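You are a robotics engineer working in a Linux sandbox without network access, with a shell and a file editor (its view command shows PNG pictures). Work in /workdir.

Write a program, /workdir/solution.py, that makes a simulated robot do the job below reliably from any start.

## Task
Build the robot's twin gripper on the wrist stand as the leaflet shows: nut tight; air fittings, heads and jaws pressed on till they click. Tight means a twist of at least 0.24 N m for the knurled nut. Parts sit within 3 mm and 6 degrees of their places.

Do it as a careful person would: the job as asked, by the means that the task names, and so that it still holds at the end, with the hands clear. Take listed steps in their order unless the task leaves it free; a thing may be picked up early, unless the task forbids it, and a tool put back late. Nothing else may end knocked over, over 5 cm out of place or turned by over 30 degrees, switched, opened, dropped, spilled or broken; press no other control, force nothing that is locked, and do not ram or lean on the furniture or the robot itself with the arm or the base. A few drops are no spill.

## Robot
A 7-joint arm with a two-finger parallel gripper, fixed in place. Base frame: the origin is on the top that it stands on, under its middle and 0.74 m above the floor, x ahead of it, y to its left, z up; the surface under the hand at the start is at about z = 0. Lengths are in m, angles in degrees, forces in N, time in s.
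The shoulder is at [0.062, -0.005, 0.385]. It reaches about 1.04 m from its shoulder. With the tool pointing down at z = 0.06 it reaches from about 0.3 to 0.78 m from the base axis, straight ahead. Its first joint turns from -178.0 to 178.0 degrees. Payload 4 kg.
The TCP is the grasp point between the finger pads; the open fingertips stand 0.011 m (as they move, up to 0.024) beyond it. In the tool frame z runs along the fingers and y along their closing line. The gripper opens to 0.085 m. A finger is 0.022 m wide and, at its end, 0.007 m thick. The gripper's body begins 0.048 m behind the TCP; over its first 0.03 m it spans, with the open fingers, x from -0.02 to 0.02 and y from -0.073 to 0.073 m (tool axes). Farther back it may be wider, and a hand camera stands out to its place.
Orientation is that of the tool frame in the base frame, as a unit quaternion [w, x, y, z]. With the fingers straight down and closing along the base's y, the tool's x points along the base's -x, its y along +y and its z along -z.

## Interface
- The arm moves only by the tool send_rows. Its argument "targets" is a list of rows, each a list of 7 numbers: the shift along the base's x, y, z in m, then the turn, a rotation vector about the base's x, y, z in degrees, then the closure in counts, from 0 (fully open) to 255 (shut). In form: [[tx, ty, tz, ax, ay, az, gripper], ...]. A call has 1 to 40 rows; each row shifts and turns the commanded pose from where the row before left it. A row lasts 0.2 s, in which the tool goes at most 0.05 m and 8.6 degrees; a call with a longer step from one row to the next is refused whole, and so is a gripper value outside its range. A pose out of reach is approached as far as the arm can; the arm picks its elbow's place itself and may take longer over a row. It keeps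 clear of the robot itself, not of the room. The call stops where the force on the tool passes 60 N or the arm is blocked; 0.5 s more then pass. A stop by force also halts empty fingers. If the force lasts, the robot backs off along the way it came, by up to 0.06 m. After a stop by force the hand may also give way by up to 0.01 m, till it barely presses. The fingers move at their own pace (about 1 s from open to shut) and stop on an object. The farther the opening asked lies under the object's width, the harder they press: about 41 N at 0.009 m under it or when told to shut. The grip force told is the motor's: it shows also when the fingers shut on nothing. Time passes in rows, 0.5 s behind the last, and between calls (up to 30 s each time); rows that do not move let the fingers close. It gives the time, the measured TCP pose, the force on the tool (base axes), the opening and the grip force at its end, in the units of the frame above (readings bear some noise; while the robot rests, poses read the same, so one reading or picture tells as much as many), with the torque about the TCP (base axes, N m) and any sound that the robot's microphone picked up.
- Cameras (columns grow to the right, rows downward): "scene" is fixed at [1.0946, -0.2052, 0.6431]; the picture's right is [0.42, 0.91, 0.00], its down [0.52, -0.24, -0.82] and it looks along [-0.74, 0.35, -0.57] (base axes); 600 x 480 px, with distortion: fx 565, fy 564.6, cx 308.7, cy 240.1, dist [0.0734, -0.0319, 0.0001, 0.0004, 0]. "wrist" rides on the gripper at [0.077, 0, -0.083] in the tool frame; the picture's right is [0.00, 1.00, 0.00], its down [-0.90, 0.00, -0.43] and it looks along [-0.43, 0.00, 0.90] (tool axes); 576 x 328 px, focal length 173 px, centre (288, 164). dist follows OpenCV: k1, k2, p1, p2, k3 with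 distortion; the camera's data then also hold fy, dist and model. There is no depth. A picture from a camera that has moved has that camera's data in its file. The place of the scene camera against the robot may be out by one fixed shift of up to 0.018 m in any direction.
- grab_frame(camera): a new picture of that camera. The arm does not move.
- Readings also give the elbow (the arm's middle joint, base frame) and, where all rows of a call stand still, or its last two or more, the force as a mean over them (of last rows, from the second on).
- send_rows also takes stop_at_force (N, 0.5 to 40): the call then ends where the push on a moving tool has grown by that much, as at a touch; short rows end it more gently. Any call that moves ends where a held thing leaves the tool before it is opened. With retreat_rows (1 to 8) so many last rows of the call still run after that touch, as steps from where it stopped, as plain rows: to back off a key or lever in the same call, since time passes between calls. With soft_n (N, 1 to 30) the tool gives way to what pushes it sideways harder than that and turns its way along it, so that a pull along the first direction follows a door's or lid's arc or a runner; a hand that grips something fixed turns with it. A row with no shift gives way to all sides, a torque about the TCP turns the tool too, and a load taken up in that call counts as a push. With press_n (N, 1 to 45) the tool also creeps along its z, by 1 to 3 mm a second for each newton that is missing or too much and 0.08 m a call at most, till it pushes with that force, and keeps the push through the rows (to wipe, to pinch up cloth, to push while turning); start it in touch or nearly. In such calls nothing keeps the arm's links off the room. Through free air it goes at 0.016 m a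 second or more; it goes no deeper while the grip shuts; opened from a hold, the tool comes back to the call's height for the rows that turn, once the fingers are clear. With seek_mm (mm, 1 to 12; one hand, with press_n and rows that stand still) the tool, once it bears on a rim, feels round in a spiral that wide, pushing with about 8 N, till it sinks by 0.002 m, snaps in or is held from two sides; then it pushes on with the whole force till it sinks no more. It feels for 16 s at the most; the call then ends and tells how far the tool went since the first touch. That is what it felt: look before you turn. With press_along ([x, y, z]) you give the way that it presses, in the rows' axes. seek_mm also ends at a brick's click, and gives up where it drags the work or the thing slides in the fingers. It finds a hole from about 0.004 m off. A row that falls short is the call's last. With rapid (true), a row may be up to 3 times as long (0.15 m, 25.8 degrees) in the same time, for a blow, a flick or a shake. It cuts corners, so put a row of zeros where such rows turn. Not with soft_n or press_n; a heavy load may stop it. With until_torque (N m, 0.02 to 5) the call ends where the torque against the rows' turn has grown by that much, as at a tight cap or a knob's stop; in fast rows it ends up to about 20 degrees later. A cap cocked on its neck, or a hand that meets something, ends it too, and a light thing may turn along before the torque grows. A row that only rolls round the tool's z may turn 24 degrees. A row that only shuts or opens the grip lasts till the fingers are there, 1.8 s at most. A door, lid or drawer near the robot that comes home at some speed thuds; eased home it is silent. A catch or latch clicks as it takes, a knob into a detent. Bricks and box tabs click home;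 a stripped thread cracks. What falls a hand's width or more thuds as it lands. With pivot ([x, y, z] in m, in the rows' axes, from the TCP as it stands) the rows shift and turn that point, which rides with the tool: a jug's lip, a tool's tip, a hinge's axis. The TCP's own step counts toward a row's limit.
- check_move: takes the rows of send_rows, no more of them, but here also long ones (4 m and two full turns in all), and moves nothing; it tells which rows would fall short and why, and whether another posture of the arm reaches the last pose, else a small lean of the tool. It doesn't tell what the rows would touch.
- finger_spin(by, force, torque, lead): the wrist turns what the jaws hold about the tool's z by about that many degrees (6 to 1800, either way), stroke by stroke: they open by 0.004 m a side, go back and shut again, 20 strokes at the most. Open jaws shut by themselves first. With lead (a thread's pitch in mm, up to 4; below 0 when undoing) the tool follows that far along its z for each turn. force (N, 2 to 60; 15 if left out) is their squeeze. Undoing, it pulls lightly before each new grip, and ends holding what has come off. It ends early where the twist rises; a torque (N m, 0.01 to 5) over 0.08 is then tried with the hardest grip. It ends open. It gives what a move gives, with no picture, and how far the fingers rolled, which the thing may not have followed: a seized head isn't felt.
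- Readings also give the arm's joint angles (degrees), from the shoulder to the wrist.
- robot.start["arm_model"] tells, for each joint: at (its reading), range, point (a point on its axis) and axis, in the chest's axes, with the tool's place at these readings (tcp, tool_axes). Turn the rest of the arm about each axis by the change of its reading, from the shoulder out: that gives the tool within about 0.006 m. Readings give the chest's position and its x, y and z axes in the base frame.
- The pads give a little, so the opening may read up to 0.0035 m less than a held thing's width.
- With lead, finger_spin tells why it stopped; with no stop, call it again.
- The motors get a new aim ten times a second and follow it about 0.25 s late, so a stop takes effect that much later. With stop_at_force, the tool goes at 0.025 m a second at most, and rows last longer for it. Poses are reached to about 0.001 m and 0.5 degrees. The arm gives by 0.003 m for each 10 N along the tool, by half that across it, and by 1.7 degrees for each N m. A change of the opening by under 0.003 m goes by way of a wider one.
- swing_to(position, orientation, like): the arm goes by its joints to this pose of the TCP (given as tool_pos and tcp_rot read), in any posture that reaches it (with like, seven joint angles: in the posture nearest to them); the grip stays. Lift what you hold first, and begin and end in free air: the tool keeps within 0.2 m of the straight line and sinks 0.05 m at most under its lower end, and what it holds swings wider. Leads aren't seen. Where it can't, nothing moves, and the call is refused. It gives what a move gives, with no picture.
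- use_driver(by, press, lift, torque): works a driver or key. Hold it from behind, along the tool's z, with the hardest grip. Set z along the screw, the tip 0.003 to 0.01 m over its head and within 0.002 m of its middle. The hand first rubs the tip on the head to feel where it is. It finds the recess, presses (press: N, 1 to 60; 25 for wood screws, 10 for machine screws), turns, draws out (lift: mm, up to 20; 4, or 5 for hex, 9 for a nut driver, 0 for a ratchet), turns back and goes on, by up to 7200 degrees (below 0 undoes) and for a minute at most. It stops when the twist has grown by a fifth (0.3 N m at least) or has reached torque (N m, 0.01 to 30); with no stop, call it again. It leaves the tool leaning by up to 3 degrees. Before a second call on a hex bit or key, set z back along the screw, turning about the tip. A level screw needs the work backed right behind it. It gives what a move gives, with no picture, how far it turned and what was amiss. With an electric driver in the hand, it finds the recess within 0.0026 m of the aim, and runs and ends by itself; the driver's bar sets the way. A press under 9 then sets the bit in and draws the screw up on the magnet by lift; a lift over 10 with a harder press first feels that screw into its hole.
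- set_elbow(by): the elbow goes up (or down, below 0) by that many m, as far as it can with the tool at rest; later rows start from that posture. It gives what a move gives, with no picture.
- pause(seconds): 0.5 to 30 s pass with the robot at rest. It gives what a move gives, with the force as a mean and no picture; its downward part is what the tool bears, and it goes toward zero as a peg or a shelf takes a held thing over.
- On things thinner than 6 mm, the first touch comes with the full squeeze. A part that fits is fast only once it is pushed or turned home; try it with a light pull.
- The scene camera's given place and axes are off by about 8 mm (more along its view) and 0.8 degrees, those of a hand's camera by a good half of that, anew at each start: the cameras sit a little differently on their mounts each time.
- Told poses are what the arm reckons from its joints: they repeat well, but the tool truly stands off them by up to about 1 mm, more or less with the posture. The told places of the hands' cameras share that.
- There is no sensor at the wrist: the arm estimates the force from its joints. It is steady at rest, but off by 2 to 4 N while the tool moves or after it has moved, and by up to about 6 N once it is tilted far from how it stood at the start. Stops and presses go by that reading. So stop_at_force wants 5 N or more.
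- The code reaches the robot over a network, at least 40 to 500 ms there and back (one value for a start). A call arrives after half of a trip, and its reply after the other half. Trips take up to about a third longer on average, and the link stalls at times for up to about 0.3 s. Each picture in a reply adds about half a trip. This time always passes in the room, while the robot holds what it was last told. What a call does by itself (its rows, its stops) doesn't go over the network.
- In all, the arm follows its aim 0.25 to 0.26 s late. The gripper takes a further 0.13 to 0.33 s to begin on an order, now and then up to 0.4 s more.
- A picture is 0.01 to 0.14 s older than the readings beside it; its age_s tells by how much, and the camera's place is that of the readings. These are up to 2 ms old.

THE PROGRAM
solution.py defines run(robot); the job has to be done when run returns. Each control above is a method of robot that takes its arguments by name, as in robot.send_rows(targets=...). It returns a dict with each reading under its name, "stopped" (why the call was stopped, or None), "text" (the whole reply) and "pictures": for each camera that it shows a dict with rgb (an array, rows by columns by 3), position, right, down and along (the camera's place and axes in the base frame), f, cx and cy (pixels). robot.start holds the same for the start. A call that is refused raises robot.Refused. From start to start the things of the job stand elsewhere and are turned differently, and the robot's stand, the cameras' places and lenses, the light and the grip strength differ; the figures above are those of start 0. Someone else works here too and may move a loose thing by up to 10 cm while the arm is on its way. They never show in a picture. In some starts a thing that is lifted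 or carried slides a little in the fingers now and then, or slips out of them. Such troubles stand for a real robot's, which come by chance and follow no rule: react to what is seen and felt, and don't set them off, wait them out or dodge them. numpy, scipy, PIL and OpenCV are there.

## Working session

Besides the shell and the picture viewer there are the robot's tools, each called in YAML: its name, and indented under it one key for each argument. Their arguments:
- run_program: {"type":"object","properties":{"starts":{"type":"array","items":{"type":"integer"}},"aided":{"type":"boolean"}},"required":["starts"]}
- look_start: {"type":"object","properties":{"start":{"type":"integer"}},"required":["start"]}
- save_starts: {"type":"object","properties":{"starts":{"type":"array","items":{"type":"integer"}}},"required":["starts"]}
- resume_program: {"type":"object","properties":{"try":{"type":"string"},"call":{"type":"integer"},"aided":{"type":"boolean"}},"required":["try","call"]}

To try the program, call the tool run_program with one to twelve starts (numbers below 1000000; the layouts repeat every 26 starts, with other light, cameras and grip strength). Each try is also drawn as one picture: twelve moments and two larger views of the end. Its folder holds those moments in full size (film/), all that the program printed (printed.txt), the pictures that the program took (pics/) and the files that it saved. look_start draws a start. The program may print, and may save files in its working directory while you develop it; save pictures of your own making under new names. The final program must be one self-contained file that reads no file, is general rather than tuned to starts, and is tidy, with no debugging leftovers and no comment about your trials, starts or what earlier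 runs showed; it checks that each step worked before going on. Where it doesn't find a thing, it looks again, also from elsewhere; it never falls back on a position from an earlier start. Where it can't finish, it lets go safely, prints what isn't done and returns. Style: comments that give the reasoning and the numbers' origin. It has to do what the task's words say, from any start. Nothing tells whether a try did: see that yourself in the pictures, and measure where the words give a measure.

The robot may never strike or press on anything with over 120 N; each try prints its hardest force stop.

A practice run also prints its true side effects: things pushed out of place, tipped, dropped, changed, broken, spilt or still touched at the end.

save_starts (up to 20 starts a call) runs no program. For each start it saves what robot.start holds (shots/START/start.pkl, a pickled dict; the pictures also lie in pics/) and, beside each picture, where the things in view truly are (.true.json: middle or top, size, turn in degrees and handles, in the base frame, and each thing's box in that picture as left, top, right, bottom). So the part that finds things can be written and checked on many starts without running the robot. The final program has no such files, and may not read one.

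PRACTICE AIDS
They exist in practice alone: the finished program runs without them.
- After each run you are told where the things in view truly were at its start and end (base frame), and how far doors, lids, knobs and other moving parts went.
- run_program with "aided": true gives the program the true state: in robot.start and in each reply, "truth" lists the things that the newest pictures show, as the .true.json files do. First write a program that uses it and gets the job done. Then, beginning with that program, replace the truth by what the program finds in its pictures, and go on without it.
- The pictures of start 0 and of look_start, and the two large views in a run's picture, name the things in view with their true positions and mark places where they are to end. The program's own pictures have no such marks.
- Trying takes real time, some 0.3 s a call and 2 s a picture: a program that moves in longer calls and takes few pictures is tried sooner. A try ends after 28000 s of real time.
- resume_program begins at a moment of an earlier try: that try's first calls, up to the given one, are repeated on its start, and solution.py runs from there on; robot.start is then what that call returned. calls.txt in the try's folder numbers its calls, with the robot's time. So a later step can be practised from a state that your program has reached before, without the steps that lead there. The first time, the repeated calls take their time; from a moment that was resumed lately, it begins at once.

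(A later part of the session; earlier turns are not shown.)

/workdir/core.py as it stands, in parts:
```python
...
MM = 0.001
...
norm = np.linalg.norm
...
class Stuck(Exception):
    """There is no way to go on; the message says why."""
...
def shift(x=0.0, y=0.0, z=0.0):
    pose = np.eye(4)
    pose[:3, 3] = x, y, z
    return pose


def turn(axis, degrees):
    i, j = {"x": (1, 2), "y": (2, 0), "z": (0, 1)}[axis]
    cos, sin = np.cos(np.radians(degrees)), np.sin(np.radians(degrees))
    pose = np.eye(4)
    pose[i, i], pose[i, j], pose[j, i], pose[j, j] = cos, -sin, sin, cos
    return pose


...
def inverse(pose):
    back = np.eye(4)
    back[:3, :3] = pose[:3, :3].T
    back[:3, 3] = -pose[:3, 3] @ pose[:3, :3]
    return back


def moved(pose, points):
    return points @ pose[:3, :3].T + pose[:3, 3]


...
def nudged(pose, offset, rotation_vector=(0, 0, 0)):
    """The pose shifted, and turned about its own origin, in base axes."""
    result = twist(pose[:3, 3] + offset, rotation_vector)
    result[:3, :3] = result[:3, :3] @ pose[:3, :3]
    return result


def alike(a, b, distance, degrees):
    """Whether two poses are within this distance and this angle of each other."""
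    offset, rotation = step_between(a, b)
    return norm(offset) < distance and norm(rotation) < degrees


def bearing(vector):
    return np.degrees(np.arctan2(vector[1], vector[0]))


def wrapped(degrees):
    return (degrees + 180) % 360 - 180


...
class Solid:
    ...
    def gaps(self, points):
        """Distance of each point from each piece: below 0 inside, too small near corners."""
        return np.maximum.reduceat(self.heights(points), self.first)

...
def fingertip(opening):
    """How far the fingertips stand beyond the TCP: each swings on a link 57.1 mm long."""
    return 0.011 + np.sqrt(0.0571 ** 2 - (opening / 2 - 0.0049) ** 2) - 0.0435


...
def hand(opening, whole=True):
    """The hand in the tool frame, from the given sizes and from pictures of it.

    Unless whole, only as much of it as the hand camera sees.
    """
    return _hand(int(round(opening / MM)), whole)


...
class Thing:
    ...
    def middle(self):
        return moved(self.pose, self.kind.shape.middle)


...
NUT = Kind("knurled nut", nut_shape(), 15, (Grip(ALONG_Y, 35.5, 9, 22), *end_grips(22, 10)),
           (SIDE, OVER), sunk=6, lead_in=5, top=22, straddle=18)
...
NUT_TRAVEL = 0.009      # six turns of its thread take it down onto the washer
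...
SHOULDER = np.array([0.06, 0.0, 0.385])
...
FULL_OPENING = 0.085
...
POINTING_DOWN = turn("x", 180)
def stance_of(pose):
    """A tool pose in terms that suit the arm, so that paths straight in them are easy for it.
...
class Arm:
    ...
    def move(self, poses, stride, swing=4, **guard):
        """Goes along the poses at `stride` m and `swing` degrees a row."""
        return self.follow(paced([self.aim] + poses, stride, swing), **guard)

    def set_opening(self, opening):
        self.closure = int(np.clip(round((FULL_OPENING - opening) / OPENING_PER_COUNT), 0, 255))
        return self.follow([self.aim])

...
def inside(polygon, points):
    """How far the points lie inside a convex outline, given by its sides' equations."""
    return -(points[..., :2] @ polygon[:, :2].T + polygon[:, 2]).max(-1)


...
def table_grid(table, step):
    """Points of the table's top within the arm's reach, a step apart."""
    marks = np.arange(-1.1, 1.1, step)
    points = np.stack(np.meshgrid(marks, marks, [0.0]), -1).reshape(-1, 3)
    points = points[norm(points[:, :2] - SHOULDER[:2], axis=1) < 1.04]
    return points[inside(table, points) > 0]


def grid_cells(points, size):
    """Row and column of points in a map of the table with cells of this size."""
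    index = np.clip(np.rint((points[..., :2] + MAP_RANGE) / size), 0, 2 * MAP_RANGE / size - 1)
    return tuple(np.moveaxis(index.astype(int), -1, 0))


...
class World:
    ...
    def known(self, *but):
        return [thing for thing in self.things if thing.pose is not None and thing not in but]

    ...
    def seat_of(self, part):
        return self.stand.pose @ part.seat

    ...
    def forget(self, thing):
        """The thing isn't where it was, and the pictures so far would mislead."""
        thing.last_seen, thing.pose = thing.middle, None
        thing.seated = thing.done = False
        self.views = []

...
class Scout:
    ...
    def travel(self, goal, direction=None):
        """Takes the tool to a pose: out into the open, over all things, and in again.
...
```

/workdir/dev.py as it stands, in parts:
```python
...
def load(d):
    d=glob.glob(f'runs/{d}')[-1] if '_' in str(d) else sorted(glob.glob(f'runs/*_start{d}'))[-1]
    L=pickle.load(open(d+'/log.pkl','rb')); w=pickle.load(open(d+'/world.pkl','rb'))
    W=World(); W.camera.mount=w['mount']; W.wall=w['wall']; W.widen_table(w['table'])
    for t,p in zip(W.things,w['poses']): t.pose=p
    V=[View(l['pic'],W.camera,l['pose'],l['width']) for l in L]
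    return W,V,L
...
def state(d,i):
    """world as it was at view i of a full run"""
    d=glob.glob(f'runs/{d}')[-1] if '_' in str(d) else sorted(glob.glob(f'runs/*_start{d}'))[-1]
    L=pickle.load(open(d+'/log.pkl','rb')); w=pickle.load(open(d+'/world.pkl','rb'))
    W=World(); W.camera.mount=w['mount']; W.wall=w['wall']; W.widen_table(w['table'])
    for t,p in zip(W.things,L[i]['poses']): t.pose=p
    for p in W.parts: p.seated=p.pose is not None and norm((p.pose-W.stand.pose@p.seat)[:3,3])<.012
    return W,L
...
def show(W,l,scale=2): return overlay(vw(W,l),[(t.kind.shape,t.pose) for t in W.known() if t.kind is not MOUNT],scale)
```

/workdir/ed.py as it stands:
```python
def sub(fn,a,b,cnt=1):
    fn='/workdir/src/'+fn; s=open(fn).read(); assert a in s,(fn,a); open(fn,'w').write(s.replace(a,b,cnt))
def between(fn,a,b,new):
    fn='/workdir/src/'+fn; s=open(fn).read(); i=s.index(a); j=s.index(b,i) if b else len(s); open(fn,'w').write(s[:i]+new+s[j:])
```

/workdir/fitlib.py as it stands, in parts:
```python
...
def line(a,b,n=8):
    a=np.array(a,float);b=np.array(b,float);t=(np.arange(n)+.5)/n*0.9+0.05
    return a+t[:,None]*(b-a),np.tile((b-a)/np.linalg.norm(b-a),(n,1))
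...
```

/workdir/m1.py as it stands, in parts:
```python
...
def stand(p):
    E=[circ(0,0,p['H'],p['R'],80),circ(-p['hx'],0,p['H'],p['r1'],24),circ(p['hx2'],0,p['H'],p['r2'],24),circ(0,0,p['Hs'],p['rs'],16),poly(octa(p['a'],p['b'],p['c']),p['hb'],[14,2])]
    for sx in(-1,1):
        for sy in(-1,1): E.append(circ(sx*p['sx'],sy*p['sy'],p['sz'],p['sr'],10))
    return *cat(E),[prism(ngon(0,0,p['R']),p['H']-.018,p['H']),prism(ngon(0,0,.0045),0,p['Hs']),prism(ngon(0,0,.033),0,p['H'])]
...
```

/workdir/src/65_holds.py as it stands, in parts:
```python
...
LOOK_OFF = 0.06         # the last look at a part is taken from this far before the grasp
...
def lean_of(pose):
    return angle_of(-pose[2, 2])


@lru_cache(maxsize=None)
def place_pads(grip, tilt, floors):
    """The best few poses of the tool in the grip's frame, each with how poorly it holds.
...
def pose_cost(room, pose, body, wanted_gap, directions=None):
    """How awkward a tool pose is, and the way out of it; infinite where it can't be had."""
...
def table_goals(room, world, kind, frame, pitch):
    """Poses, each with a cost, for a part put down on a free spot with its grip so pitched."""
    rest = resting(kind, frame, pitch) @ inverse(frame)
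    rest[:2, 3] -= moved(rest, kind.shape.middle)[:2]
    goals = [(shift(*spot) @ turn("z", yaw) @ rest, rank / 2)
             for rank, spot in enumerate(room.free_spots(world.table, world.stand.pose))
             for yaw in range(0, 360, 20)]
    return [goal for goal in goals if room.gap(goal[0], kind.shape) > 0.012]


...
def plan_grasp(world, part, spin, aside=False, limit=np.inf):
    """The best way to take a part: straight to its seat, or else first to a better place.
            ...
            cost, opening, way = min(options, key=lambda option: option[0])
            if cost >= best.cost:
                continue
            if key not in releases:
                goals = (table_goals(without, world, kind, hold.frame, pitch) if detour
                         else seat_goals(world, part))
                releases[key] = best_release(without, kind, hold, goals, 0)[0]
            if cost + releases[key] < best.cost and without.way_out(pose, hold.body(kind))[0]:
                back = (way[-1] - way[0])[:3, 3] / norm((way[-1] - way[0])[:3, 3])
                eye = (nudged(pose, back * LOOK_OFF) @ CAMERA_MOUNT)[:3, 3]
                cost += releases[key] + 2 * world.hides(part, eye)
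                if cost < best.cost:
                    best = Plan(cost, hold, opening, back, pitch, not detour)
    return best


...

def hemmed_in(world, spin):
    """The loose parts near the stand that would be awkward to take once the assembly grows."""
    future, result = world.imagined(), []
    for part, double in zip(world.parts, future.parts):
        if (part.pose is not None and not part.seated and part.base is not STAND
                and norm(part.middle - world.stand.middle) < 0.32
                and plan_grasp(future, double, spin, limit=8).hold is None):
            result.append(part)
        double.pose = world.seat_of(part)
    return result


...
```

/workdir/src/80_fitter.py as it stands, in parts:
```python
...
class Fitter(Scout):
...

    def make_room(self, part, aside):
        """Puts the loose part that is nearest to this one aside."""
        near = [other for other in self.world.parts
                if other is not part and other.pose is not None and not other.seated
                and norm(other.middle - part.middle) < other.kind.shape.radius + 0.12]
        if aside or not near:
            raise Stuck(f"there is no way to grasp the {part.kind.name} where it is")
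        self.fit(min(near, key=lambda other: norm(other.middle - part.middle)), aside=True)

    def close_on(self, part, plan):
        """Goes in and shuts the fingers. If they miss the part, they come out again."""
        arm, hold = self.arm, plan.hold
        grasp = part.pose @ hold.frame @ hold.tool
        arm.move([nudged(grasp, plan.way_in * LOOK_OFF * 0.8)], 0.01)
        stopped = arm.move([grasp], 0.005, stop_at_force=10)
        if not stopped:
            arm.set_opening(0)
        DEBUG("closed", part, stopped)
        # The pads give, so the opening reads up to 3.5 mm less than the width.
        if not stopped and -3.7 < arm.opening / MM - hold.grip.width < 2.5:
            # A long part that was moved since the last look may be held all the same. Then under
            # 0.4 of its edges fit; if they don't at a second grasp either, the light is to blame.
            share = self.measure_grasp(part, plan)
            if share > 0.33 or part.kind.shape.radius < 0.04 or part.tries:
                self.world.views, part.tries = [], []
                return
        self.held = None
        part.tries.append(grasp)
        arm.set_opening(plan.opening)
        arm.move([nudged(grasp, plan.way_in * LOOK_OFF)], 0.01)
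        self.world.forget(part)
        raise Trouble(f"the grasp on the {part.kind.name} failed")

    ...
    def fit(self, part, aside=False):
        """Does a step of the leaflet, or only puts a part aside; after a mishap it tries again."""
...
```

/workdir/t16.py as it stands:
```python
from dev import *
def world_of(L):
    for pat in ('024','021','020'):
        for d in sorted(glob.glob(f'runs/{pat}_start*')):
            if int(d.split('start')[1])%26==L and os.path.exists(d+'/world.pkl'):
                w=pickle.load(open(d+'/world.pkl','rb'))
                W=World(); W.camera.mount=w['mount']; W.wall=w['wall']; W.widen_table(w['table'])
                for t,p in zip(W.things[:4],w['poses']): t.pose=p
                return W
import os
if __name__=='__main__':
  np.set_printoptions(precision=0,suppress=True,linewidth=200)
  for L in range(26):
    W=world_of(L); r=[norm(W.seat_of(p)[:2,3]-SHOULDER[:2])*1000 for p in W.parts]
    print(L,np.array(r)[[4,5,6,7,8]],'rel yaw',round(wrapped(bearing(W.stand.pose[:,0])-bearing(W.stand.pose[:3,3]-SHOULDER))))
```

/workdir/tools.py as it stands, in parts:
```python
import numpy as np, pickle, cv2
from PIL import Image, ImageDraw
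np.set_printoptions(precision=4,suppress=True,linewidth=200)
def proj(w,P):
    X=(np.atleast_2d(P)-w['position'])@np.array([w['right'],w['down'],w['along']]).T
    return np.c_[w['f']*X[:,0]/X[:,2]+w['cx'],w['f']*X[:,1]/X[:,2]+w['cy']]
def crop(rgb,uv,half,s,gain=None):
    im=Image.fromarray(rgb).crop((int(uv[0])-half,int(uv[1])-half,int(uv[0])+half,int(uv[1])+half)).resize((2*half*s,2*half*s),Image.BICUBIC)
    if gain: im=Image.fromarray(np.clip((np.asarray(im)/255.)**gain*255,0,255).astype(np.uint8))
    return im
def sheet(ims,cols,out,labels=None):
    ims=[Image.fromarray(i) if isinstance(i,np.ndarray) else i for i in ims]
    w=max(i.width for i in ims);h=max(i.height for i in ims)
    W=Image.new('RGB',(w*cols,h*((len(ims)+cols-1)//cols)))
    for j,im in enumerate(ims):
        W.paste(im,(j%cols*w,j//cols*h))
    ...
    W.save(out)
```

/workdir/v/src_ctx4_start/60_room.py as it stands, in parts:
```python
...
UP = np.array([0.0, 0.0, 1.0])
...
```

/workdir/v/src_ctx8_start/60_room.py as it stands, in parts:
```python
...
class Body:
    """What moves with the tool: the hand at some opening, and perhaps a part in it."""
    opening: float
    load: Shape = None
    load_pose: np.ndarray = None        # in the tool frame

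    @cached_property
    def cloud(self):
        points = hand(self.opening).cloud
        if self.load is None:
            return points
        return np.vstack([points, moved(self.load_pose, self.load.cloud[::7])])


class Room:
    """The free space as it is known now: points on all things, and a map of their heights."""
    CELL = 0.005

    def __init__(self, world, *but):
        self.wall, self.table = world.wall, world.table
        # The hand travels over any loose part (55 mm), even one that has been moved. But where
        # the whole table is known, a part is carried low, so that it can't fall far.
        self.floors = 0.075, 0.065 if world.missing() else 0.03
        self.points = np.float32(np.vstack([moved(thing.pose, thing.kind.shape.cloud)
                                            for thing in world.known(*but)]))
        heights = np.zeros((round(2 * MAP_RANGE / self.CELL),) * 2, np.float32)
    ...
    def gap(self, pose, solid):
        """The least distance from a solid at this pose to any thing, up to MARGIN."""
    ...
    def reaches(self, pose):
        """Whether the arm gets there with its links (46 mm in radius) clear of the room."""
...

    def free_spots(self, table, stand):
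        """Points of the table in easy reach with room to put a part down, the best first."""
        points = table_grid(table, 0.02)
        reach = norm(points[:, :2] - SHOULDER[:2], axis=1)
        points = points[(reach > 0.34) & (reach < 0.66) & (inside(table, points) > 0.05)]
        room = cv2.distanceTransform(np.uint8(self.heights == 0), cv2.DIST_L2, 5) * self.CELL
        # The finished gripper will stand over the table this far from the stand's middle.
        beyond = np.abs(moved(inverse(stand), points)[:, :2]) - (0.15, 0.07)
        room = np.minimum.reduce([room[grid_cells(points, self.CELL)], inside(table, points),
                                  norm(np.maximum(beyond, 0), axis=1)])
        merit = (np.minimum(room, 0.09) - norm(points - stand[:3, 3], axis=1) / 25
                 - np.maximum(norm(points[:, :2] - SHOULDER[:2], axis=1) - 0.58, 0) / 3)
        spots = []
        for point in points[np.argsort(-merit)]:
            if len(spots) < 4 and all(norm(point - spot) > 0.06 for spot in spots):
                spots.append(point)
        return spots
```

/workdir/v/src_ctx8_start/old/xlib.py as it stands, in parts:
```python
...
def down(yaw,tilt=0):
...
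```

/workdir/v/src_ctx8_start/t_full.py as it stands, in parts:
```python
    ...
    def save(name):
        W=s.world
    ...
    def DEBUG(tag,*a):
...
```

View /tmp/a.png

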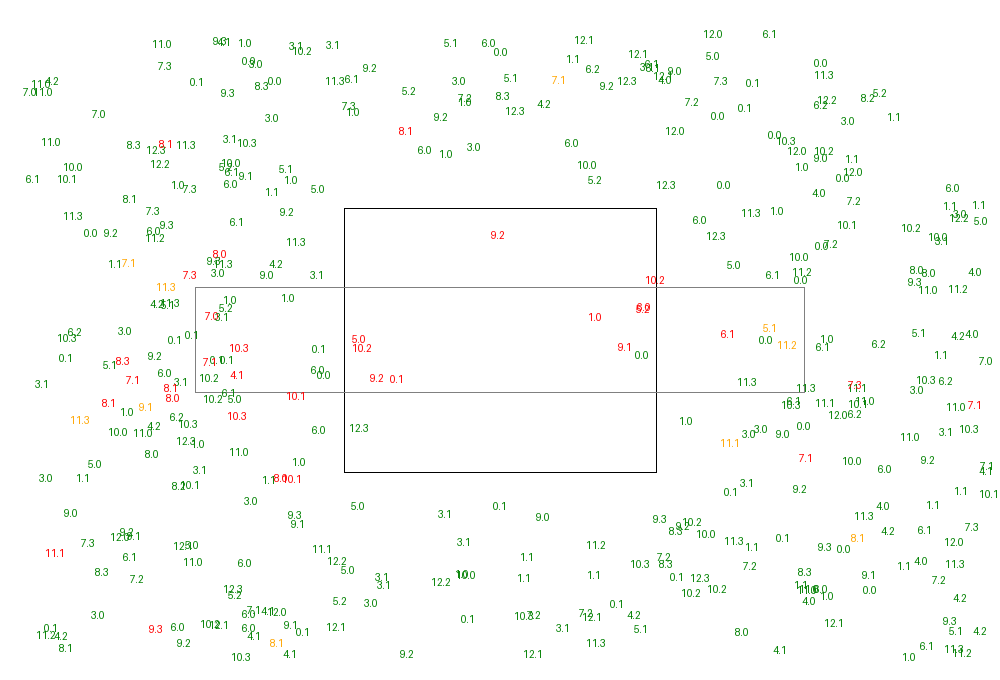

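```bash
cd /workdir && export OMP_NUM_THREADS=1 && python - <<'E'
from ed import *
sub('60_room.py','''    def free_spots(self, table, stand):
        """Points of the table in easy reach with room to put a part down, the best first."""
        points = table_grid(table, 0.02)
        reach = norm(points[:, :2] - SHOULDER[:2], axis=1)
        points = points[(reach > 0.34) & (reach < 0.66) & (inside(table, points) > 0.05)]
        room = cv2.distanceTransform(np.uint8(self.heights == 0), cv2.DIST_L2, 5) * self.CELL
        # The finished gripper will stand over the table this far from the stand's middle.
        beyond = np.abs(moved(inverse(stand), points)[:, :2]) - (0.15, 0.07)
        room = np.minimum.reduce([room[grid_cells(points, self.CELL)], inside(table, points),
                                  norm(np.maximum(beyond, 0), axis=1)])
''','''    @cached_property
    def open_map(self):
        free = np.uint8(self.heights == 0)
        return self.CELL * (cv2.distanceTransform(free, cv2.DIST_L2, 5)
                            - cv2.distanceTransform(1 - free, cv2.DIST_L2, 5))

    def openness(self, points):
        """How far points of the table are from its edge and all things; below 0 among them."""
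        return np.minimum(self.open_map[grid_cells(points, self.CELL)], inside(self.table, points))

    def free_spots(self, stand):
        """Points of the table in easy reach with room to put a part down, the best first."""
        points = table_grid(self.table, 0.02)
        reach = norm(points[:, :2] - SHOULDER[:2], axis=1)
        points = points[(reach > 0.34) & (reach < 0.66) & (inside(self.table, points) > 0.05)]
        # The finished gripper will stand over the table this far from the stand's middle.
        beyond = np.abs(moved(inverse(stand), points)[:, :2]) - (0.15, 0.07)
        room = np.minimum(self.openness(points), norm(np.maximum(beyond, 0), axis=1))
''')
sub('65_holds.py','room.free_spots(world.table, world.stand.pose)','room.free_spots(world.stand.pose)')
sub('65_holds.py','def hemmed_in(','''def shove_lines(room, part):
    """For each way a part can slide: the direction, lengths, and how much more open it gets."""
    # It rides over small things, such as the screw heads on the stand's foot.
    shape, pose = part.kind.shape, nudged(part.pose, UP * 0.004)
    leeway, lines = min(room.gap(pose, shape), 0.003) - MM, []
    for heading in range(0, 360, 20):
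        way = turn("z", heading)[:3, 0]
        lengths = np.array(list(itertools.takewhile(
            lambda length: room.gap(nudged(pose, way * length), shape) > leeway,
            np.arange(0, 0.095, 0.01))))
        ends = part.middle + lengths[:, None] * way
        # Close to the robot the hand can't lean as it may have to.
        merits = room.openness(ends) - np.maximum(0.36 - norm((ends - SHOULDER)[:, :2], axis=1), 0)
        lines.append((way, lengths, merits - merits[0]))
    return sorted(lines, key=lambda line: -line[2].max())


def plan_shove(world, part):
    """The first and last tool pose of a push with shut fingers that gets a part into the open."""
    with_it, without, best = Room(world), Room(world, part), (0.004, None)
    corners = moved(part.pose, part.kind.shape.corners) - part.middle
    attitudes = [turn("z", side) @ turn("y", lean) @ turn("z", spin) @ POINTING_DOWN
                 @ shift(z=-fingertip(0))
                 for lean in (0, 25, 45, 58, 66) for side in range(0, 360 if lean else 1, 30)
                 for spin in range(0, 360, 45)]
    for (way, lengths, gains), attitude in itertools.product(shove_lines(without, part), attitudes):
        # The fingertips begin 5 mm behind it, and go low so as not to ride up on it.
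        tips = moved(attitude, hand(0).corners[hand(0).corners[:, 2] > 0.02])
        start = shift(*part.middle + way * ((corners @ way).min() - (tips @ way).max() - 0.005))
        start[2, 3] = max(part.middle[2] - 0.008, 0.003) - tips[:, 2].min()
        start = start @ attitude
        merits = gains - lean_of(start) / 6000 - sum(
            0.02 for tried in part.tries if alike(tried, start, 0.02, 30))
        # Fingers that lean far over it would only press it down.
        if merits.max() <= best[0] or way @ start[:3, 2] < -0.55:
            continue
        ends = list(itertools.takewhile(
            lambda end: without.reaches(end) and without.gap(end, hand(0)) > 0.003,
            (nudged(start, way * (length + 0.005)) for length in lengths)))
        if ends and merits[:len(ends)].max() > best[0]:
            way_in = pose_cost(with_it, start, Body(0), 0.009)[1]
            if way_in:
                last = merits[:len(ends)].argmax()
                best = merits[last], (start, ends[last], direction_of(way_in))
    return best[1]


def hemmed_in(''')
sub('65_holds.py','''                back = (way[-1] - way[0])[:3, 3] / norm((way[-1] - way[0])[:3, 3])
''','''                back = direction_of(way)
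''')
sub('65_holds.py','''@lru_cache(maxsize=None)
def place_pads''','''def direction_of(way):
    return (way[-1] - way[0])[:3, 3] / norm((way[-1] - way[0])[:3, 3])


@lru_cache(maxsize=None)
def place_pads''')
between('80_fitter.py','    def make_room(self','    def close_on(','''    def make_room(self, part, aside):
        """Puts the nearest loose part aside; if there is none, pushes this one into the open."""
        near = [other for other in self.world.parts
                if other is not part and other.pose is not None and not other.seated
                and norm(other.middle - part.middle) < other.kind.shape.radius + 0.12]
        if near and not aside:
            with contextlib.suppress(Stuck):
                self.fit(min(near, key=lambda other: norm(other.middle - part.middle)), aside=True)
                return
        self.shove(part)

    def shove(self, part):
        arm, plan = self.arm, plan_shove(self.world, part)
        if self.held or plan is None:
            raise Stuck(f"there is no way to get at the {part.kind.name} where it is")
        start, end, way_in = plan
        arm.set_opening(0)
        self.travel(nudged(start, way_in * 0.02), way_in)
        part.tries.append(start)
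        # The heaviest part weighs under 4 N, so 12 N mean that something is in the way.
        if not arm.move([start], 0.004, stop_at_force=10):
            arm.move([end], 0.005, stop_at_force=12)
        DEBUG("shoved", part.kind.name, (arm.aim - end)[:3, 3] * 1000)
        part.pose = nudged(part.pose, (arm.aim - start)[:3, 3])
        self.world.forget(part)
        arm.move([start, nudged(start, way_in * LOOK_OFF)], 0.01, stop_at_force=12)

''')
E
./build.sh src/t_full.py; cat > t19.py <<'E'
# shove planner on the poses with no grasp
from t16 import *
import sys
np.set_printoptions(precision=0,suppress=True,linewidth=200)
R=[r for r in pickle.load(open(f'/tmp/stress{sys.argv[1]}.pkl','rb')) if np.isinf(r[5])]
for L,i,k,xy,pose,c,t in R:
    W=world_of(L)
    for p in W.parts[:i]:
        p.pose=W.seat_of(p) if p.kind is not NUT else nudged(W.seat_of(p),-UP*NUT_TRAVEL); p.seated=p.done=True
    p=W.parts[i]; p.pose=pose; out=f'L{L} {i}.{k} {xy*1000} r{norm(p.middle[:2]-SHOULDER[:2]):.2f}'
    for n in range(3):
        t=time.time(); pl=plan_shove(W,p); out+=f' | {time.time()-t:.0f}s '
        if pl is None: out+='NO SHOVE'; break
        d=(pl[1]-pl[0])[:3,3]; d=d*(1-.005/norm(d)); p.pose=nudged(p.pose,d)
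        m=moved(inverse(W.stand.pose),p.middle)
        if (abs(m[0])>.07 or abs(m[1])>.06): p.pose=nudged(p.pose,-UP*moved(p.pose,p.kind.shape.corners)[:,2].min())
        g=plan_grasp(W,p,0,limit=22); out+=f'lean {lean_of(pl[0]):.0f} to {m[:2]*1000} cost {g.cost:.0f}'
        if g.hold: out+=' OK'; break
    print(out,flush=True)
E
(timeout 560 python t19.py 1 > /tmp/s1.txt 2>&1 & timeout 560 python t19.py 2 > /tmp/s2.txt 2>&1 & wait); cat /tmp/s1.txt /tmp/s2.txt
```

```text
L17 9.2 [-54. -13.] r0.35 | 18s NO SHOVE
L18 9.3 [-146. -118.] r0.09 | 4s lean 58 to [ -97. -109.] cost 22 | 7s lean 66 to [-107.  -81.] cost 22 | 6s lean 45 to [-68. -74.] cost 22
L23 8.0 [-94. -55.] r0.40 | 10s lean 58 to [ -56. -137.] cost 2 OK
L6 10.2 [60. 28.] r0.48 | 33s NO SHOVE
L13 9.1 [49. -0.] r0.42 | 24s NO SHOVE
L7 8.3 [-160.   -6.] r0.27 | 7s lean 66 to [-190.   46.] cost 16 OK
L6 7.1 [195. -24.] r0.58 | 1s lean 0 to [246. -98.] cost 20 OK
L2 10.1 [-91. -56.] r0.24 | 2s lean 66 to [-106.   33.] cost 17 OK
L8 7.3 [-132.   30.] r0.34 | 4s lean 45 to [-116.  118.] cost 16 OK
L0 6.0 [57. 16.] r0.49 | 13s NO SHOVE
L22 11.1 [-190.  -86.] r0.16 | 4s lean 45 to [-164.  -56.] cost 22 | 5s lean 45 to [-151.  -71.] cost 22 | 5s lean 25 to [-112.  -64.] cost 14 OK
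L15 10.3 [-113.   -1.] r0.33 | 12s lean 66 to [-73.  69.] cost 16 OK
L4 7.1 [-156.  -14.] r0.28 | 1s lean 45 to [-179.   73.] cost 21 OK
L22 8.0 [-120.   38.] r0.26 | 7s NO SHOVE
L19 5.2 [57. 16.] r0.49 | 10s NO SHOVE
L24 10.3 [-114.  -29.] r0.32 | 17s lean 58 to [-183.   29.] cost 17 OK
L5 6.1 [92.  5.] r0.50 | 13s lean 66 to [117.  48.] cost 10 OK
L5 8.1 [-140.  -18.] r0.30 | 1s lean 45 to [-156.   71.] cost 22 | 2s lean 45 to [-221.   95.] cost 22 | 0s NO SHOVE
L9 5.0 [-62.   3.] r0.59 | 15s NO SHOVE
L15 7.3 [145. -16.] r0.54 | 6s lean 25 to [ 160. -105.] cost 15 OK
L25 0.1 [-46. -14.] r0.58 | 3s NO SHOVE
L16 7.0 [-123.   13.] r0.65 | 14s lean 25 to [-140.  -12.] cost 22 | 5s lean 58 to [-230.   -4.] cost 3 OK
L12 7.1 [-124.   -7.] r0.32 | 5s lean 66 to [-139.   82.] cost 22 OK
L17 10.1 [-89. -21.] r0.32 | 16s NO SHOVE
L11 4.1 [-112.  -12.] r0.26 | 5s lean 66 to [-181.   46.] cost 10 OK
L14 8.1 [-166.  -24.] r0.62 | 4s lean 45 to [-255.  -16.] cost 20 OK
L12 7.1 [125. -46.] r0.56 | 7s lean 25 to [215. -46.] cost 22 | 0s lean 0 to [ 284. -104.] cost 20 OK
L3 8.1 [-142.   84.] r0.21 | 1s lean 25 to [-57. 115.] cost 22 | 0s lean 25 to [ 18. 142.] cost 22 | 0s lean 0 to [ 68. 142.] cost 22
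L4 10.2 [-61.  -1.] r0.36 | 14s NO SHOVE
L11 8.1 [-42.  90.] r0.38 | 1s lean 25 to [-117.  117.] cost 22 | 0s lean 0 to [-202.  148.] cost 21 OK
L25 9.2 [-4. 46.] r0.52 | 21s NO SHOVE
L23 1.0 [37. 12.] r0.50 | 0s NO SHOVE
L9 8.0 [-139.  -22.] r0.67 | 12s lean 45 to [-203.   42.] cost 2 OK
```

```bash
cd /workdir && export OMP_NUM_THREADS=1 && python - <<'E'
from ed import *
sub('65_holds.py','''        start[2, 3] = max(part.middle[2] - 0.008, 0.003) - tips[:, 2].min()
''','''        start[2, 3] = part.middle[2] + max(-0.008, corners[:, 2].min() + 0.005) - tips[:, 2].min()
''')
sub('65_holds.py','without.gap(end, hand(0)) > 0.003,','without.gap(end, hand(0)) > 0.002,')
sub('65_holds.py','Body(0), 0.009)[1]','Body(0), 0.006)[1]')
E
./build.sh src/t_full.py; cat > t20.py <<'E'
from t16 import *
import sys,collections
np.set_printoptions(precision=0,suppress=True,linewidth=200)
R=[r for n in (1,2) for r in pickle.load(open(f'/tmp/stress{n}.pkl','rb')) if np.isinf(r[5])]
for j in map(int,sys.argv[1:]):
    L,i,k,xy,pose,c,t=R[j]
    W=world_of(L)
    for p in W.parts[:i]:
        p.pose=W.seat_of(p) if p.kind is not NUT else nudged(W.seat_of(p),-UP*NUT_TRAVEL); p.seated=p.done=True
    p=W.parts[i]; p.pose=pose; print(j,f'L{L} {i}.{k} {xy*1000} r{norm(p.middle[:2]-SHOULDER[:2]):.2f}',p.middle[2])
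    print([(round(wrapped(bearing(w)-bearing(W.stand.pose[:,0]))),len(l),round(g.max()*1000)) for w,l,g in shove_lines(Room(W,p),p)][:12])
    pl=plan_shove(W,p); print(pl and (lean_of(pl[0]),moved(inverse(W.stand.pose),pl[0][:3,3])*1000,moved(inverse(W.stand.pose),pl[1][:3,3])*1000),flush=True)
E
(python t20.py 0 3 4 9 13 14 > /tmp/s1.txt 2>&1 & python t20.py 18 20 23 28 30 31 > /tmp/s2.txt 2>&1 & wait); cat /tmp/s1.txt /tmp/s2.txt
```

```text
0 L17 9.2 [-54. -13.] r0.35 0.024
[(-70, 10, 84), (-90, 10, 77), (-50, 10, 64), (110, 10, 62), (90, 10, 54), (-110, 10, 49), (130, 10, 26), (-130, 10, 15), (-30, 3, 5), (-10, 2, 1), (150, 10, 0), (170, 10, 0)]
None
3 L6 10.2 [60. 28.] r0.48 0.024
[(65, 10, 93), (85, 10, 84), (105, 10, 83), (45, 10, 76), (125, 10, 69), (25, 10, 69), (5, 10, 54), (145, 10, 49), (-55, 10, 39), (-15, 10, 39), (-75, 10, 34), (-35, 10, 29)]
None
4 L13 9.1 [49. -0.] r0.42 0.019000000000000003
[(-60, 10, 91), (60, 10, 87), (80, 10, 87), (-80, 10, 87), (-40, 10, 87), (40, 10, 86), (100, 10, 86), (0, 10, 61), (20, 10, 61), (-20, 10, 61), (120, 1, 0), (140, 1, 0)]
None
9 L0 6.0 [57. 16.] r0.49 0.02855
[(60, 10, 85), (80, 10, 79), (40, 10, 77), (-60, 10, 66), (20, 10, 56), (-80, 10, 51), (0, 10, 41), (-40, 10, 41), (-20, 10, 36), (100, 2, 7), (120, 2, 3), (140, 1, 0)]
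None
13 L22 8.0 [-120.   38.] r0.26 0.027549999999999998
[(70, 10, 135), (90, 10, 116), (110, 10, 100), (130, 10, 79), (150, 10, 45), (50, 2, 19), (30, 2, 10), (170, 10, 7), (-170, 10, 0), (-150, 3, 0), (-130, 2, 0), (-110, 2, 0)]
(np.float64(25.000000000000004), array([-175.,   17.,   45.]), array([-162.,   25.,   45.]))
14 L19 5.2 [57. 16.] r0.49 0.028550000000000002
[(60, 10, 84), (40, 10, 74), (-60, 10, 62), (20, 10, 52), (-80, 10, 49), (0, 10, 37), (-40, 10, 37), (-20, 10, 31), (80, 2, 7), (100, 2, 3), (120, 2, 3), (140, 1, 0)]
None
18 L9 5.0 [-62.   3.] r0.59 0.02855
[(115, 10, 88), (-125, 10, 81), (95, 10, 78), (135, 10, 75), (-105, 10, 73), (-145, 10, 64), (155, 10, 63), (175, 10, 48), (-165, 10, 48), (-85, 4, 18), (75, 3, 13), (-65, 2, 2)]
None
20 L25 0.1 [-46. -14.] r0.58 0.018000000000000002
[(-180, 10, 95), (-160, 10, 90), (160, 10, 90), (140, 10, 75), (-60, 10, 60), (120, 10, 56), (100, 4, 5), (-140, 1, 0), (-120, 1, 0), (-100, 1, 0), (-80, 3, 0), (-40, 1, 0)]
None
23 L17 10.1 [-89. -21.] r0.32 0.009000000000000003
[(90, 10, 75), (-90, 10, 73), (110, 10, 53), (-110, 10, 51), (-130, 10, 24), (130, 10, 17), (150, 10, 0), (170, 10, 0), (-170, 10, 0), (-150, 10, 0), (-70, 1, 0), (-50, 1, 0)]
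(np.float64(66.0), array([-79., -72.,  25.]), array([-101.,  -11.,   25.]))
28 L4 10.2 [-61.  -1.] r0.36 0.024
[(125, 10, 87), (105, 10, 85), (145, 10, 54), (165, 10, 19), (-115, 10, 14), (85, 2, 6), (-75, 2, 4), (-135, 10, 4), (-95, 2, 1), (45, 1, 0), (65, 1, 0), (-175, 10, 0)]
(np.float64(66.0), array([-46., -52.,  36.]), array([-66., -24.,  36.]))
30 L25 9.2 [-4. 46.] r0.52 0.024
[(60, 10, 85), (80, 10, 85), (100, 10, 85), (120, 10, 85), (140, 10, 68), (40, 10, 66), (160, 10, 50), (20, 10, 46), (-180, 10, 20), (0, 10, 15), (-160, 10, 0), (-140, 2, 0)]
None
31 L23 1.0 [37. 12.] r0.50 0.026000000000000002
[(-45, 1, 0), (-25, 1, 0), (-5, 1, 0), (15, 1, 0), (35, 1, 0), (55, 1, 0), (75, 1, 0), (95, 1, 0), (115, 1, 0), (135, 1, 0), (155, 1, 0), (175, 1, 0)]
None
```

```bash
cd /workdir && export OMP_NUM_THREADS=1 && python - <<'E'
from ed import *
sub('65_holds.py','''    attitudes = [turn("z", side) @ turn("y", lean) @ turn("z", spin) @ POINTING_DOWN
                 @ shift(z=-fingertip(0))
                 for lean in (0, 25, 45, 58, 66) for side in range(0, 360 if lean else 1, 30)
                 for spin in range(0, 360, 45)]
''','''    attitudes = [turn("z", bearing(world.stand.pose[:, 0]) + side) @ turn("y", lean)
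                 @ turn("z", spin) @ POINTING_DOWN @ shift(z=-fingertip(0))
                 for lean in (0, 25, 45, 58, 66, 73) for side in range(0, 360 if lean else 1, 30)
                 for spin in range(0, 360, 30)]
''')
E
./build.sh src/t_full.py; (python t20.py 0 3 4 9 13 14 > /tmp/s1.txt 2>&1 & python t20.py 18 20 23 28 30 31 > /tmp/s2.txt 2>&1 & wait); cat /tmp/s1.txt /tmp/s2.txt | grep -v '^\['; python - <<'E'
from dev import *
np.set_printoptions(precision=0,suppress=True,linewidth=200)
W,L=state('024_start176',95); w=pickle.load(open('runs/024_start176/world.pkl','rb'))
p=W.parts[9]; p.pose=w['poses'][4+9]; S=inverse(W.stand.pose); print(moved(S,p.middle)*1000)
t=time.time();pl=plan_shove(W,p); print(time.time()-t,pl and (lean_of(pl[0]),moved(S,pl[0][:3,3])*1000,moved(S,pl[1][:3,3])*1000))
E
```

```text
0 L17 9.2 [-54. -13.] r0.35 0.024
None
3 L6 10.2 [60. 28.] r0.48 0.024
None
4 L13 9.1 [49. -0.] r0.42 0.019000000000000003
None
9 L0 6.0 [57. 16.] r0.49 0.02855
None
13 L22 8.0 [-120.   38.] r0.26 0.027549999999999998
(np.float64(25.000000000000004), array([-175.,   17.,   45.]), array([-162.,   25.,   45.]))
14 L19 5.2 [57. 16.] r0.49 0.028550000000000002
None
18 L9 5.0 [-62.   3.] r0.59 0.02855
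None
20 L25 0.1 [-46. -14.] r0.58 0.018000000000000002
None
23 L17 10.1 [-89. -21.] r0.32 0.009000000000000003
(np.float64(66.0), array([-79., -72.,  25.]), array([-101.,  -11.,   25.]))
28 L4 10.2 [-61.  -1.] r0.36 0.024
(np.float64(66.0), array([-52., -57.,  36.]), array([-62., -23.,  36.]))
30 L25 9.2 [-4. 46.] r0.52 0.024
None
31 L23 1.0 [37. 12.] r0.50 0.026000000000000002
None
[-74. -13.  16.]
46.01734781265259 None
```

```bash
cd /workdir && export OMP_NUM_THREADS=1 && cat > t21.py <<'E'
from t16 import *
import collections
np.set_printoptions(precision=0,suppress=True,linewidth=200)
W,L=state('024_start176',95); w=pickle.load(open('runs/024_start176/world.pkl','rb'))
p=W.parts[9]; p.pose=w['poses'][4+9]; S=inverse(W.stand.pose); print(moved(S,p.middle)*1000, (S@p.pose)[:3,:3]*100)
print([(t.kind.name,(moved(S,t.middle)*1000).round()) for t in W.known() if not t.seated])
with_it,without=Room(W),Room(W,p)
corners = moved(p.pose, p.kind.shape.corners) - p.middle
lines=shove_lines(without,p)
print([(round(wrapped(bearing(w)-bearing(W.stand.pose[:,0]))),len(l),round(g.max()*1000)) for w,l,g in lines])
for way,lengths,gains in lines[:4]:
  print('way',round(wrapped(bearing(way)-bearing(W.stand.pose[:,0]))))
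  res=[]
  for lean in (25,45,58,66,73):
   for side in range(0,360,30):
    for spin in range(0,360,30):
        attitude=turn("z", bearing(W.stand.pose[:, 0]) + side) @ turn("y", lean)@ turn("z", spin) @ POINTING_DOWN @ shift(z=-fingertip(0))
        tips = moved(attitude, hand(0).corners[hand(0).corners[:, 2] > 0.02])
        start = shift(*p.middle + way * ((corners @ way).min() - (tips @ way).max() - 0.005))
        start[2, 3] = p.middle[2] + max(-0.008, corners[:, 2].min() + 0.005) - tips[:, 2].min()
        start=start@attitude
        low=moved(start,hand(0).corners)[:,2].min()
        if low<0: continue
        res.append((round(without.gap(start,hand(0))*1000,1),round(with_it.gap(start,hand(0))*1000,1),round(without.gap(nudged(start,way*.025),hand(0))*1000,1),lean,side,spin,without.reaches(start),round(stance_of(start)[5]),round(way@start[:3,2],1)))
  for r in sorted(res,key=lambda r:-min(r[:3]))[:6]: print('  ',*r)
E
python t21.py
```

```text
[-74. -13.  16.] [[   4.  -36.  -93.]
 [-100.    3.   -5.]
 [   4.   93.  -36.]]
[("robot's mount", array([ 516., -221.,  450.])), ('leaflet', array([-14., 292., 132.])), ('wrist stand', array([ 0.,  0., 48.])), ('dowel holder', array([270., 105.,   8.])), ('black vee jaw', array([-74., -13.,  16.])), ('black vee jaw', array([-193.,  116.,   22.])), ('white vee jaw', array([  76., -145.,   22.])), ('white vee jaw', array([137.,  54.,  22.]))]
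[(-125, 10, 90), (-105, 10, 88), (-145, 10, 81), (-85, 10, 79), (-165, 10, 70), (115, 10, 65), (175, 10, 64), (135, 10, 61), (95, 10, 61), (155, 10, 60), (-65, 1, 0), (-45, 1, 0), (-25, 1, 0), (-5, 1, 0), (15, 1, 0), (35, 1, 0), (55, 1, 0), (75, 2, 0)]
way -125
   -6.7 -6.7 -5.8 66 150 180 False 171 -0.1
   -7.6 -7.6 -6.2 66 150 150 False 142 -0.1
   -8.0 -8.0 -0.4 66 240 180 False -128 -0.9
   -0.5 -0.5 -8.8 58 150 150 False 141 -0.1
   -9.1 -9.1 1.0 66 240 210 False -98 -0.9
   -1.3 -1.3 -9.4 45 90 0 False -54 0.6
way -105
   -6.0 -6.0 -3.4 66 180 180 False -169 -0.2
   -6.0 -6.0 3.5 66 240 180 False -127 -0.9
   -6.5 -6.5 -4.4 66 150 180 False 171 0.2
   -6.6 -6.6 -2.5 66 210 180 False -149 -0.6
   -7.0 -7.0 0.6 66 270 210 True -73 -0.9
   -5.0 -7.4 -0.4 66 270 180 True -103 -0.9
way -145
   -6.1 -6.1 -5.9 66 150 150 False 141 -0.4
   -4.2 -6.6 0.3 66 240 210 False -98 -0.8
   -6.2 -7.2 -1.1 66 240 180 False -128 -0.8
   -10.1 -10.1 -1.2 66 240 150 False -158 -0.8
   -8.0 -8.0 -11.4 45 90 0 True -54 0.4
   -8.0 -8.0 -11.4 45 90 180 True 126 0.4
way -85
   -1.5 -1.5 -2.4 66 180 180 False -169 0.1
   -4.4 -4.8 -0.7 66 210 180 False -149 -0.4
   -2.9 -5.6 5.0 66 240 180 False -128 -0.7
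   -2.8 -5.9 0.7 58 270 180 True -101 -0.8
   -3.2 -5.9 4.9 66 270 150 True -134 -0.9
   2.0 -5.9 0.6 66 270 180 True -104 -0.9
```

```bash
cd /workdir && export OMP_NUM_THREADS=1 && python - <<'E'
from ed import *
between('65_holds.py','def plan_shove(','def hemmed_in(','''def pinches(points, attitude):
    """Openings and tool poses, turned so, in which the pads get any hold at all on these points."""
    for depth in (0.003, 0.012) if abs(attitude[2, 1]) < 0.5 else ():
        tips = shift(*(points.min(0) + points.max(0)) / 2) @ attitude @ shift(z=depth)
        opening = np.ptp(points @ attitude[:3, 1]) + 0.01
        low = points[:, 2].min() + 0.004 + np.abs(attitude[2, :2]) @ (0.011, opening / 2 + 0.007)
        tips[2, 3] = max(tips[2, 3], low)
        x, y, z = moved(inverse(tips), points).T
        # Unless they cover its widest stretch, they would squeeze it out.
        covered = y[(np.abs(x) < 0.011) & (z < 0) & (z > -0.028)]
        if opening < FULL_OPENING and len(covered) and np.ptp(covered) > 0.8 * np.ptp(y):
            yield opening, tips @ shift(0, (y.min() + y.max()) / 2, -fingertip(opening))


def push_behind(points, attitude, way):
    """The tool pose, turned so, in which shut fingers are 5 mm behind these points, low down."""
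    tips = moved(attitude, hand(0).corners[hand(0).corners[:, 2] > 0.02])
    middle = (points.min(0) + points.max(0)) / 2
    middle[2] = max(middle[2] - 0.008, points[:, 2].min() + 0.005) - tips[:, 2].min()
    behind = (points @ way).min() - (tips @ way).max() - 0.005
    return shift(*middle + way * (behind - middle @ way)) @ attitude


def plan_slide(world, part):
    """How to drag or push a part that no grasp fits into the open; None if there is no way.

    Returns the opening, the way in, and the tool's first and last pose.
    """
    with_it, without, best = Room(world), Room(world, part), (0.004, None)
    points, lines = moved(part.pose, part.kind.shape.skin), slide_lines(without, part)
    for lean, side, spin in itertools.product((0, 25, 45, 58, 66, 73), *[range(0, 360, 30)] * 2):
        attitude = (turn("z", bearing(world.stand.pose[:, 0]) + side) @ turn("y", lean)
                    @ turn("z", spin) @ POINTING_DOWN)
        options = [(*pinch, lines) for pinch in pinches(points, attitude)] * MODE[0]
        # Shut fingers that lean far over it would only press it down.
        options += [(0, push_behind(points, attitude, line[0]), [line]) for line in lines
                    if line[0] @ attitude[:3, 2] > -0.55] * MODE[1]
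        for opening, start, its_lines in options if lean or not side else ():
            cost = lean / 6000 + sum(0.02 for tried in part.tries if alike(tried, start, 0.02, 30))
            if its_lines[0][2].max() - cost <= best[0]:
                continue
            way_in = pose_cost(with_it, start, Body(opening), 0.006)[1]
            for way, lengths, gains in its_lines if way_in else ():
                for length, gain in zip(lengths, gains):
                    end = nudged(start, way * (length + 0.005))
                    if not without.reaches(end) or without.gap(end, hand(opening)) < 0.002:
                        break
                    if gain - cost > best[0]:
                        best = gain - cost, (opening, direction_of(way_in), start, end)
    return best[1]


MODE = [1, 1]  # DEV


''')
sub('65_holds.py','def shove_lines','def slide_lines')
between('80_fitter.py','    def shove(self','    def close_on(','''    def slide(self, part):
        arm, plan = self.arm, plan_slide(self.world, part)
        if self.held or plan is None:
            raise Stuck(f"there is no way to get at the {part.kind.name} where it is")
        opening, way_in, start, end = plan
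        arm.set_opening(opening)
        self.travel(nudged(start, way_in * 0.03), way_in)
        part.tries.append(start)
        if not arm.move([start], 0.004, stop_at_force=10):
            arm.set_opening(0)
            # The heaviest part weighs under 4 N, so 12 N mean that something is in the way.
            arm.move([end], 0.005, stop_at_force=12)
            arm.set_opening(opening)
        DEBUG("slid", part.kind.name, opening, (arm.aim - end)[:3, 3] * 1000)
        part.pose = nudged(part.pose, (arm.aim - start)[:3, 3])
        self.world.forget(part)
        out = nudged(arm.aim if opening else start, way_in * 0.03)
        arm.move([out] if opening else [start, out], 0.006, stop_at_force=12)

''')
sub('80_fitter.py','self.shove(part)','self.slide(part)')
sub('80_fitter.py','if there is none, pushes this one','if there is none, slides this one')
E
./build.sh src/t_full.py; cat > t19.py <<'E'
# slide planner on the poses with no grasp
from t16 import *
import sys
np.set_printoptions(precision=0,suppress=True,linewidth=200)
R=[r for r in pickle.load(open(f'/tmp/stress{sys.argv[1]}.pkl','rb')) if np.isinf(r[5])]
def cases():
  if sys.argv[1]=='1':
    W,L=state('024_start176',95); w=pickle.load(open('runs/024_start176/world.pkl','rb'))
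    p=W.parts[9]; p.pose=w['poses'][4+9]; yield '176',W,p
  for L,i,k,xy,pose,c,t in R:
    W=world_of(L)
    for p in W.parts[:i]:
        p.pose=W.seat_of(p) if p.kind is not NUT else nudged(W.seat_of(p),-UP*NUT_TRAVEL); p.seated=p.done=True
    p=W.parts[i]; p.pose=pose; yield f'L{L} {i}.{k} {xy*1000} r{norm(p.middle[:2]-SHOULDER[:2]):.2f}',W,p
for out,W,p in cases():
    for mode in ([1,0],[0,1]):
        core.MODE[:]=mode
        t=time.time(); pl=plan_slide(W,p); out+=f' | {time.time()-t:.0f}s '
        if pl is None: out+='NONE'; continue
        d=(pl[3]-pl[2])[:3,3]; m=moved(inverse(W.stand.pose),p.middle+d*(1-.005/norm(d)))
        out+=f'lean {lean_of(pl[2]):.0f} w{pl[0]*1000:.0f} to {m[:2]*1000}'
    print(out,flush=True)
E
(timeout 570 python t19.py 1 > /tmp/s1.txt 2>&1 & timeout 570 python t19.py 2 > /tmp/s2.txt 2>&1 & wait); cat /tmp/s1.txt /tmp/s2.txt
```

```text
176 | 11s NONE | 99s NONE
L17 9.2 [-54. -13.] r0.35 | 14s NONE | 72s NONE
L18 9.3 [-146. -118.] r0.09 | 3s lean 45 w53 to [-204.  -49.] | 17s lean 66 w0 to [ -97. -127.]
L23 8.0 [-94. -55.] r0.40 | 5s lean 45 w59 to [-146. -129.] | 68s lean 25 w0 to [-144.  -51.]
L6 10.2 [60. 28.] r0.48 | 14s NONE | 147s NONE
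L13 9.1 [49. -0.] r0.42 | 8s NONE | 95s NONE
L5 8.1 [-140.  -18.] r0.30 | 3s lean 58 w66 to [-156.   71.] | 52s lean 66 w0 to [-185.   60.]
L9 5.0 [-62.   3.] r0.59 | 13s NONE | 67s NONE
L15 7.3 [145. -16.] r0.54 | 5s lean 66 w84 to [229. -47.] | 34s lean 25 w0 to [ 129. -105.]
L25 0.1 [-46. -14.] r0.58 | 3s NONE | 13s NONE
L16 7.0 [-123.   13.] r0.65 | 4s NONE | 83s lean 45 w0 to [-148.   -5.]
L12 7.1 [-124.   -7.] r0.32 | 3s NONE | 42s lean 66 w0 to [-113.   52.]
L17 10.1 [-89. -21.] r0.32 | 5s NONE | 55s NONE
L11 4.1 [-112.  -12.] r0.26 | 5s lean 58 w41 to [-97.  77.] | 41s lean 66 w0 to [-105.   27.]
L14 8.1 [-166.  -24.] r0.62 | 4s lean 25 w84 to [-189. -111.] | 40s lean 66 w0 to [-255.  -16.]
L12 7.1 [125. -46.] r0.56 | 4s NONE | 33s lean 25 w0 to [215. -46.]
L3 8.1 [-142.   84.] r0.21 | 3s NONE | 4s lean 25 w0 to [-57. 115.]
```

```bash
cd /workdir && export OMP_NUM_THREADS=1 && cat > t21.py <<'E'
from t16 import *
np.set_printoptions(precision=0,suppress=True,linewidth=200)
W,L=state('024_start176',95); w=pickle.load(open('runs/024_start176/world.pkl','rb'))
p=W.parts[9]; p.pose=w['poses'][4+9]; S=inverse(W.stand.pose)
with_it,without=Room(W),Room(W,p)
points=moved(p.pose,p.kind.shape.skin); print(moved(S,points).min(0)*1000,moved(S,points).max(0)*1000)
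res=[]
for lean in (25,45,58,66,73):
   for side in range(0,360,15):
    for spin in range(0,360,15):
        attitude=turn("z", bearing(W.stand.pose[:, 0]) + side) @ turn("y", lean)@ turn("z", spin) @ POINTING_DOWN
        for opening,start in pinches(points,attitude):
            low=moved(start,hand(opening).corners)[:,2].min()
            if low<0: continue
            H=hand(opening); P=moved(inverse(start),with_it.points); P=P[norm(P,axis=1)<.25]; g=H.gaps(P); k=g.argmin()
            res.append((round(g[k]*1000,1),lean,side,spin,round(opening*1000),without.reaches(start),round(stance_of(start)[5]),'hand',P[k]*1000,'stand',moved(S@start,P[k])*1000))
for r in sorted(res,key=lambda r:-r[0])[:10]: print('  ',*r)
for r in sorted([r for r in res if r[5]],key=lambda r:-r[0])[:10]: print('  ',*r)
E
python t21.py; python - <<'E'
from dev import *
W,L=state('024_start176',95); w=pickle.load(open('runs/024_start176/world.pkl','rb'))
W.parts[9].pose=w['poses'][13]
ims=[show(W,L[i],1) for i in (90,93,94,95)]
im=Image.new('RGB',(1152,656))
for i,a in enumerate(ims): im.paste(a,(i%2*576,i//2*328))
im.save('/tmp/a.png')
E
```

```text
[-98. -28.  -0.] [-50.   2.  33.]Traceback (most recent call last):
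  File "/workdir/t21.py", line 16, in <module>
    res.append((round(g[k]*1000,1),lean,side,spin,round(opening*1000),without.reaches(start),round(stance_of(start)[5]),'hand',P[k]*1000,'stand',moved(S@start,P[k])*1000))
                      ~^^^
IndexError: index 71965 is out of bounds for axis 0 with size 11
```

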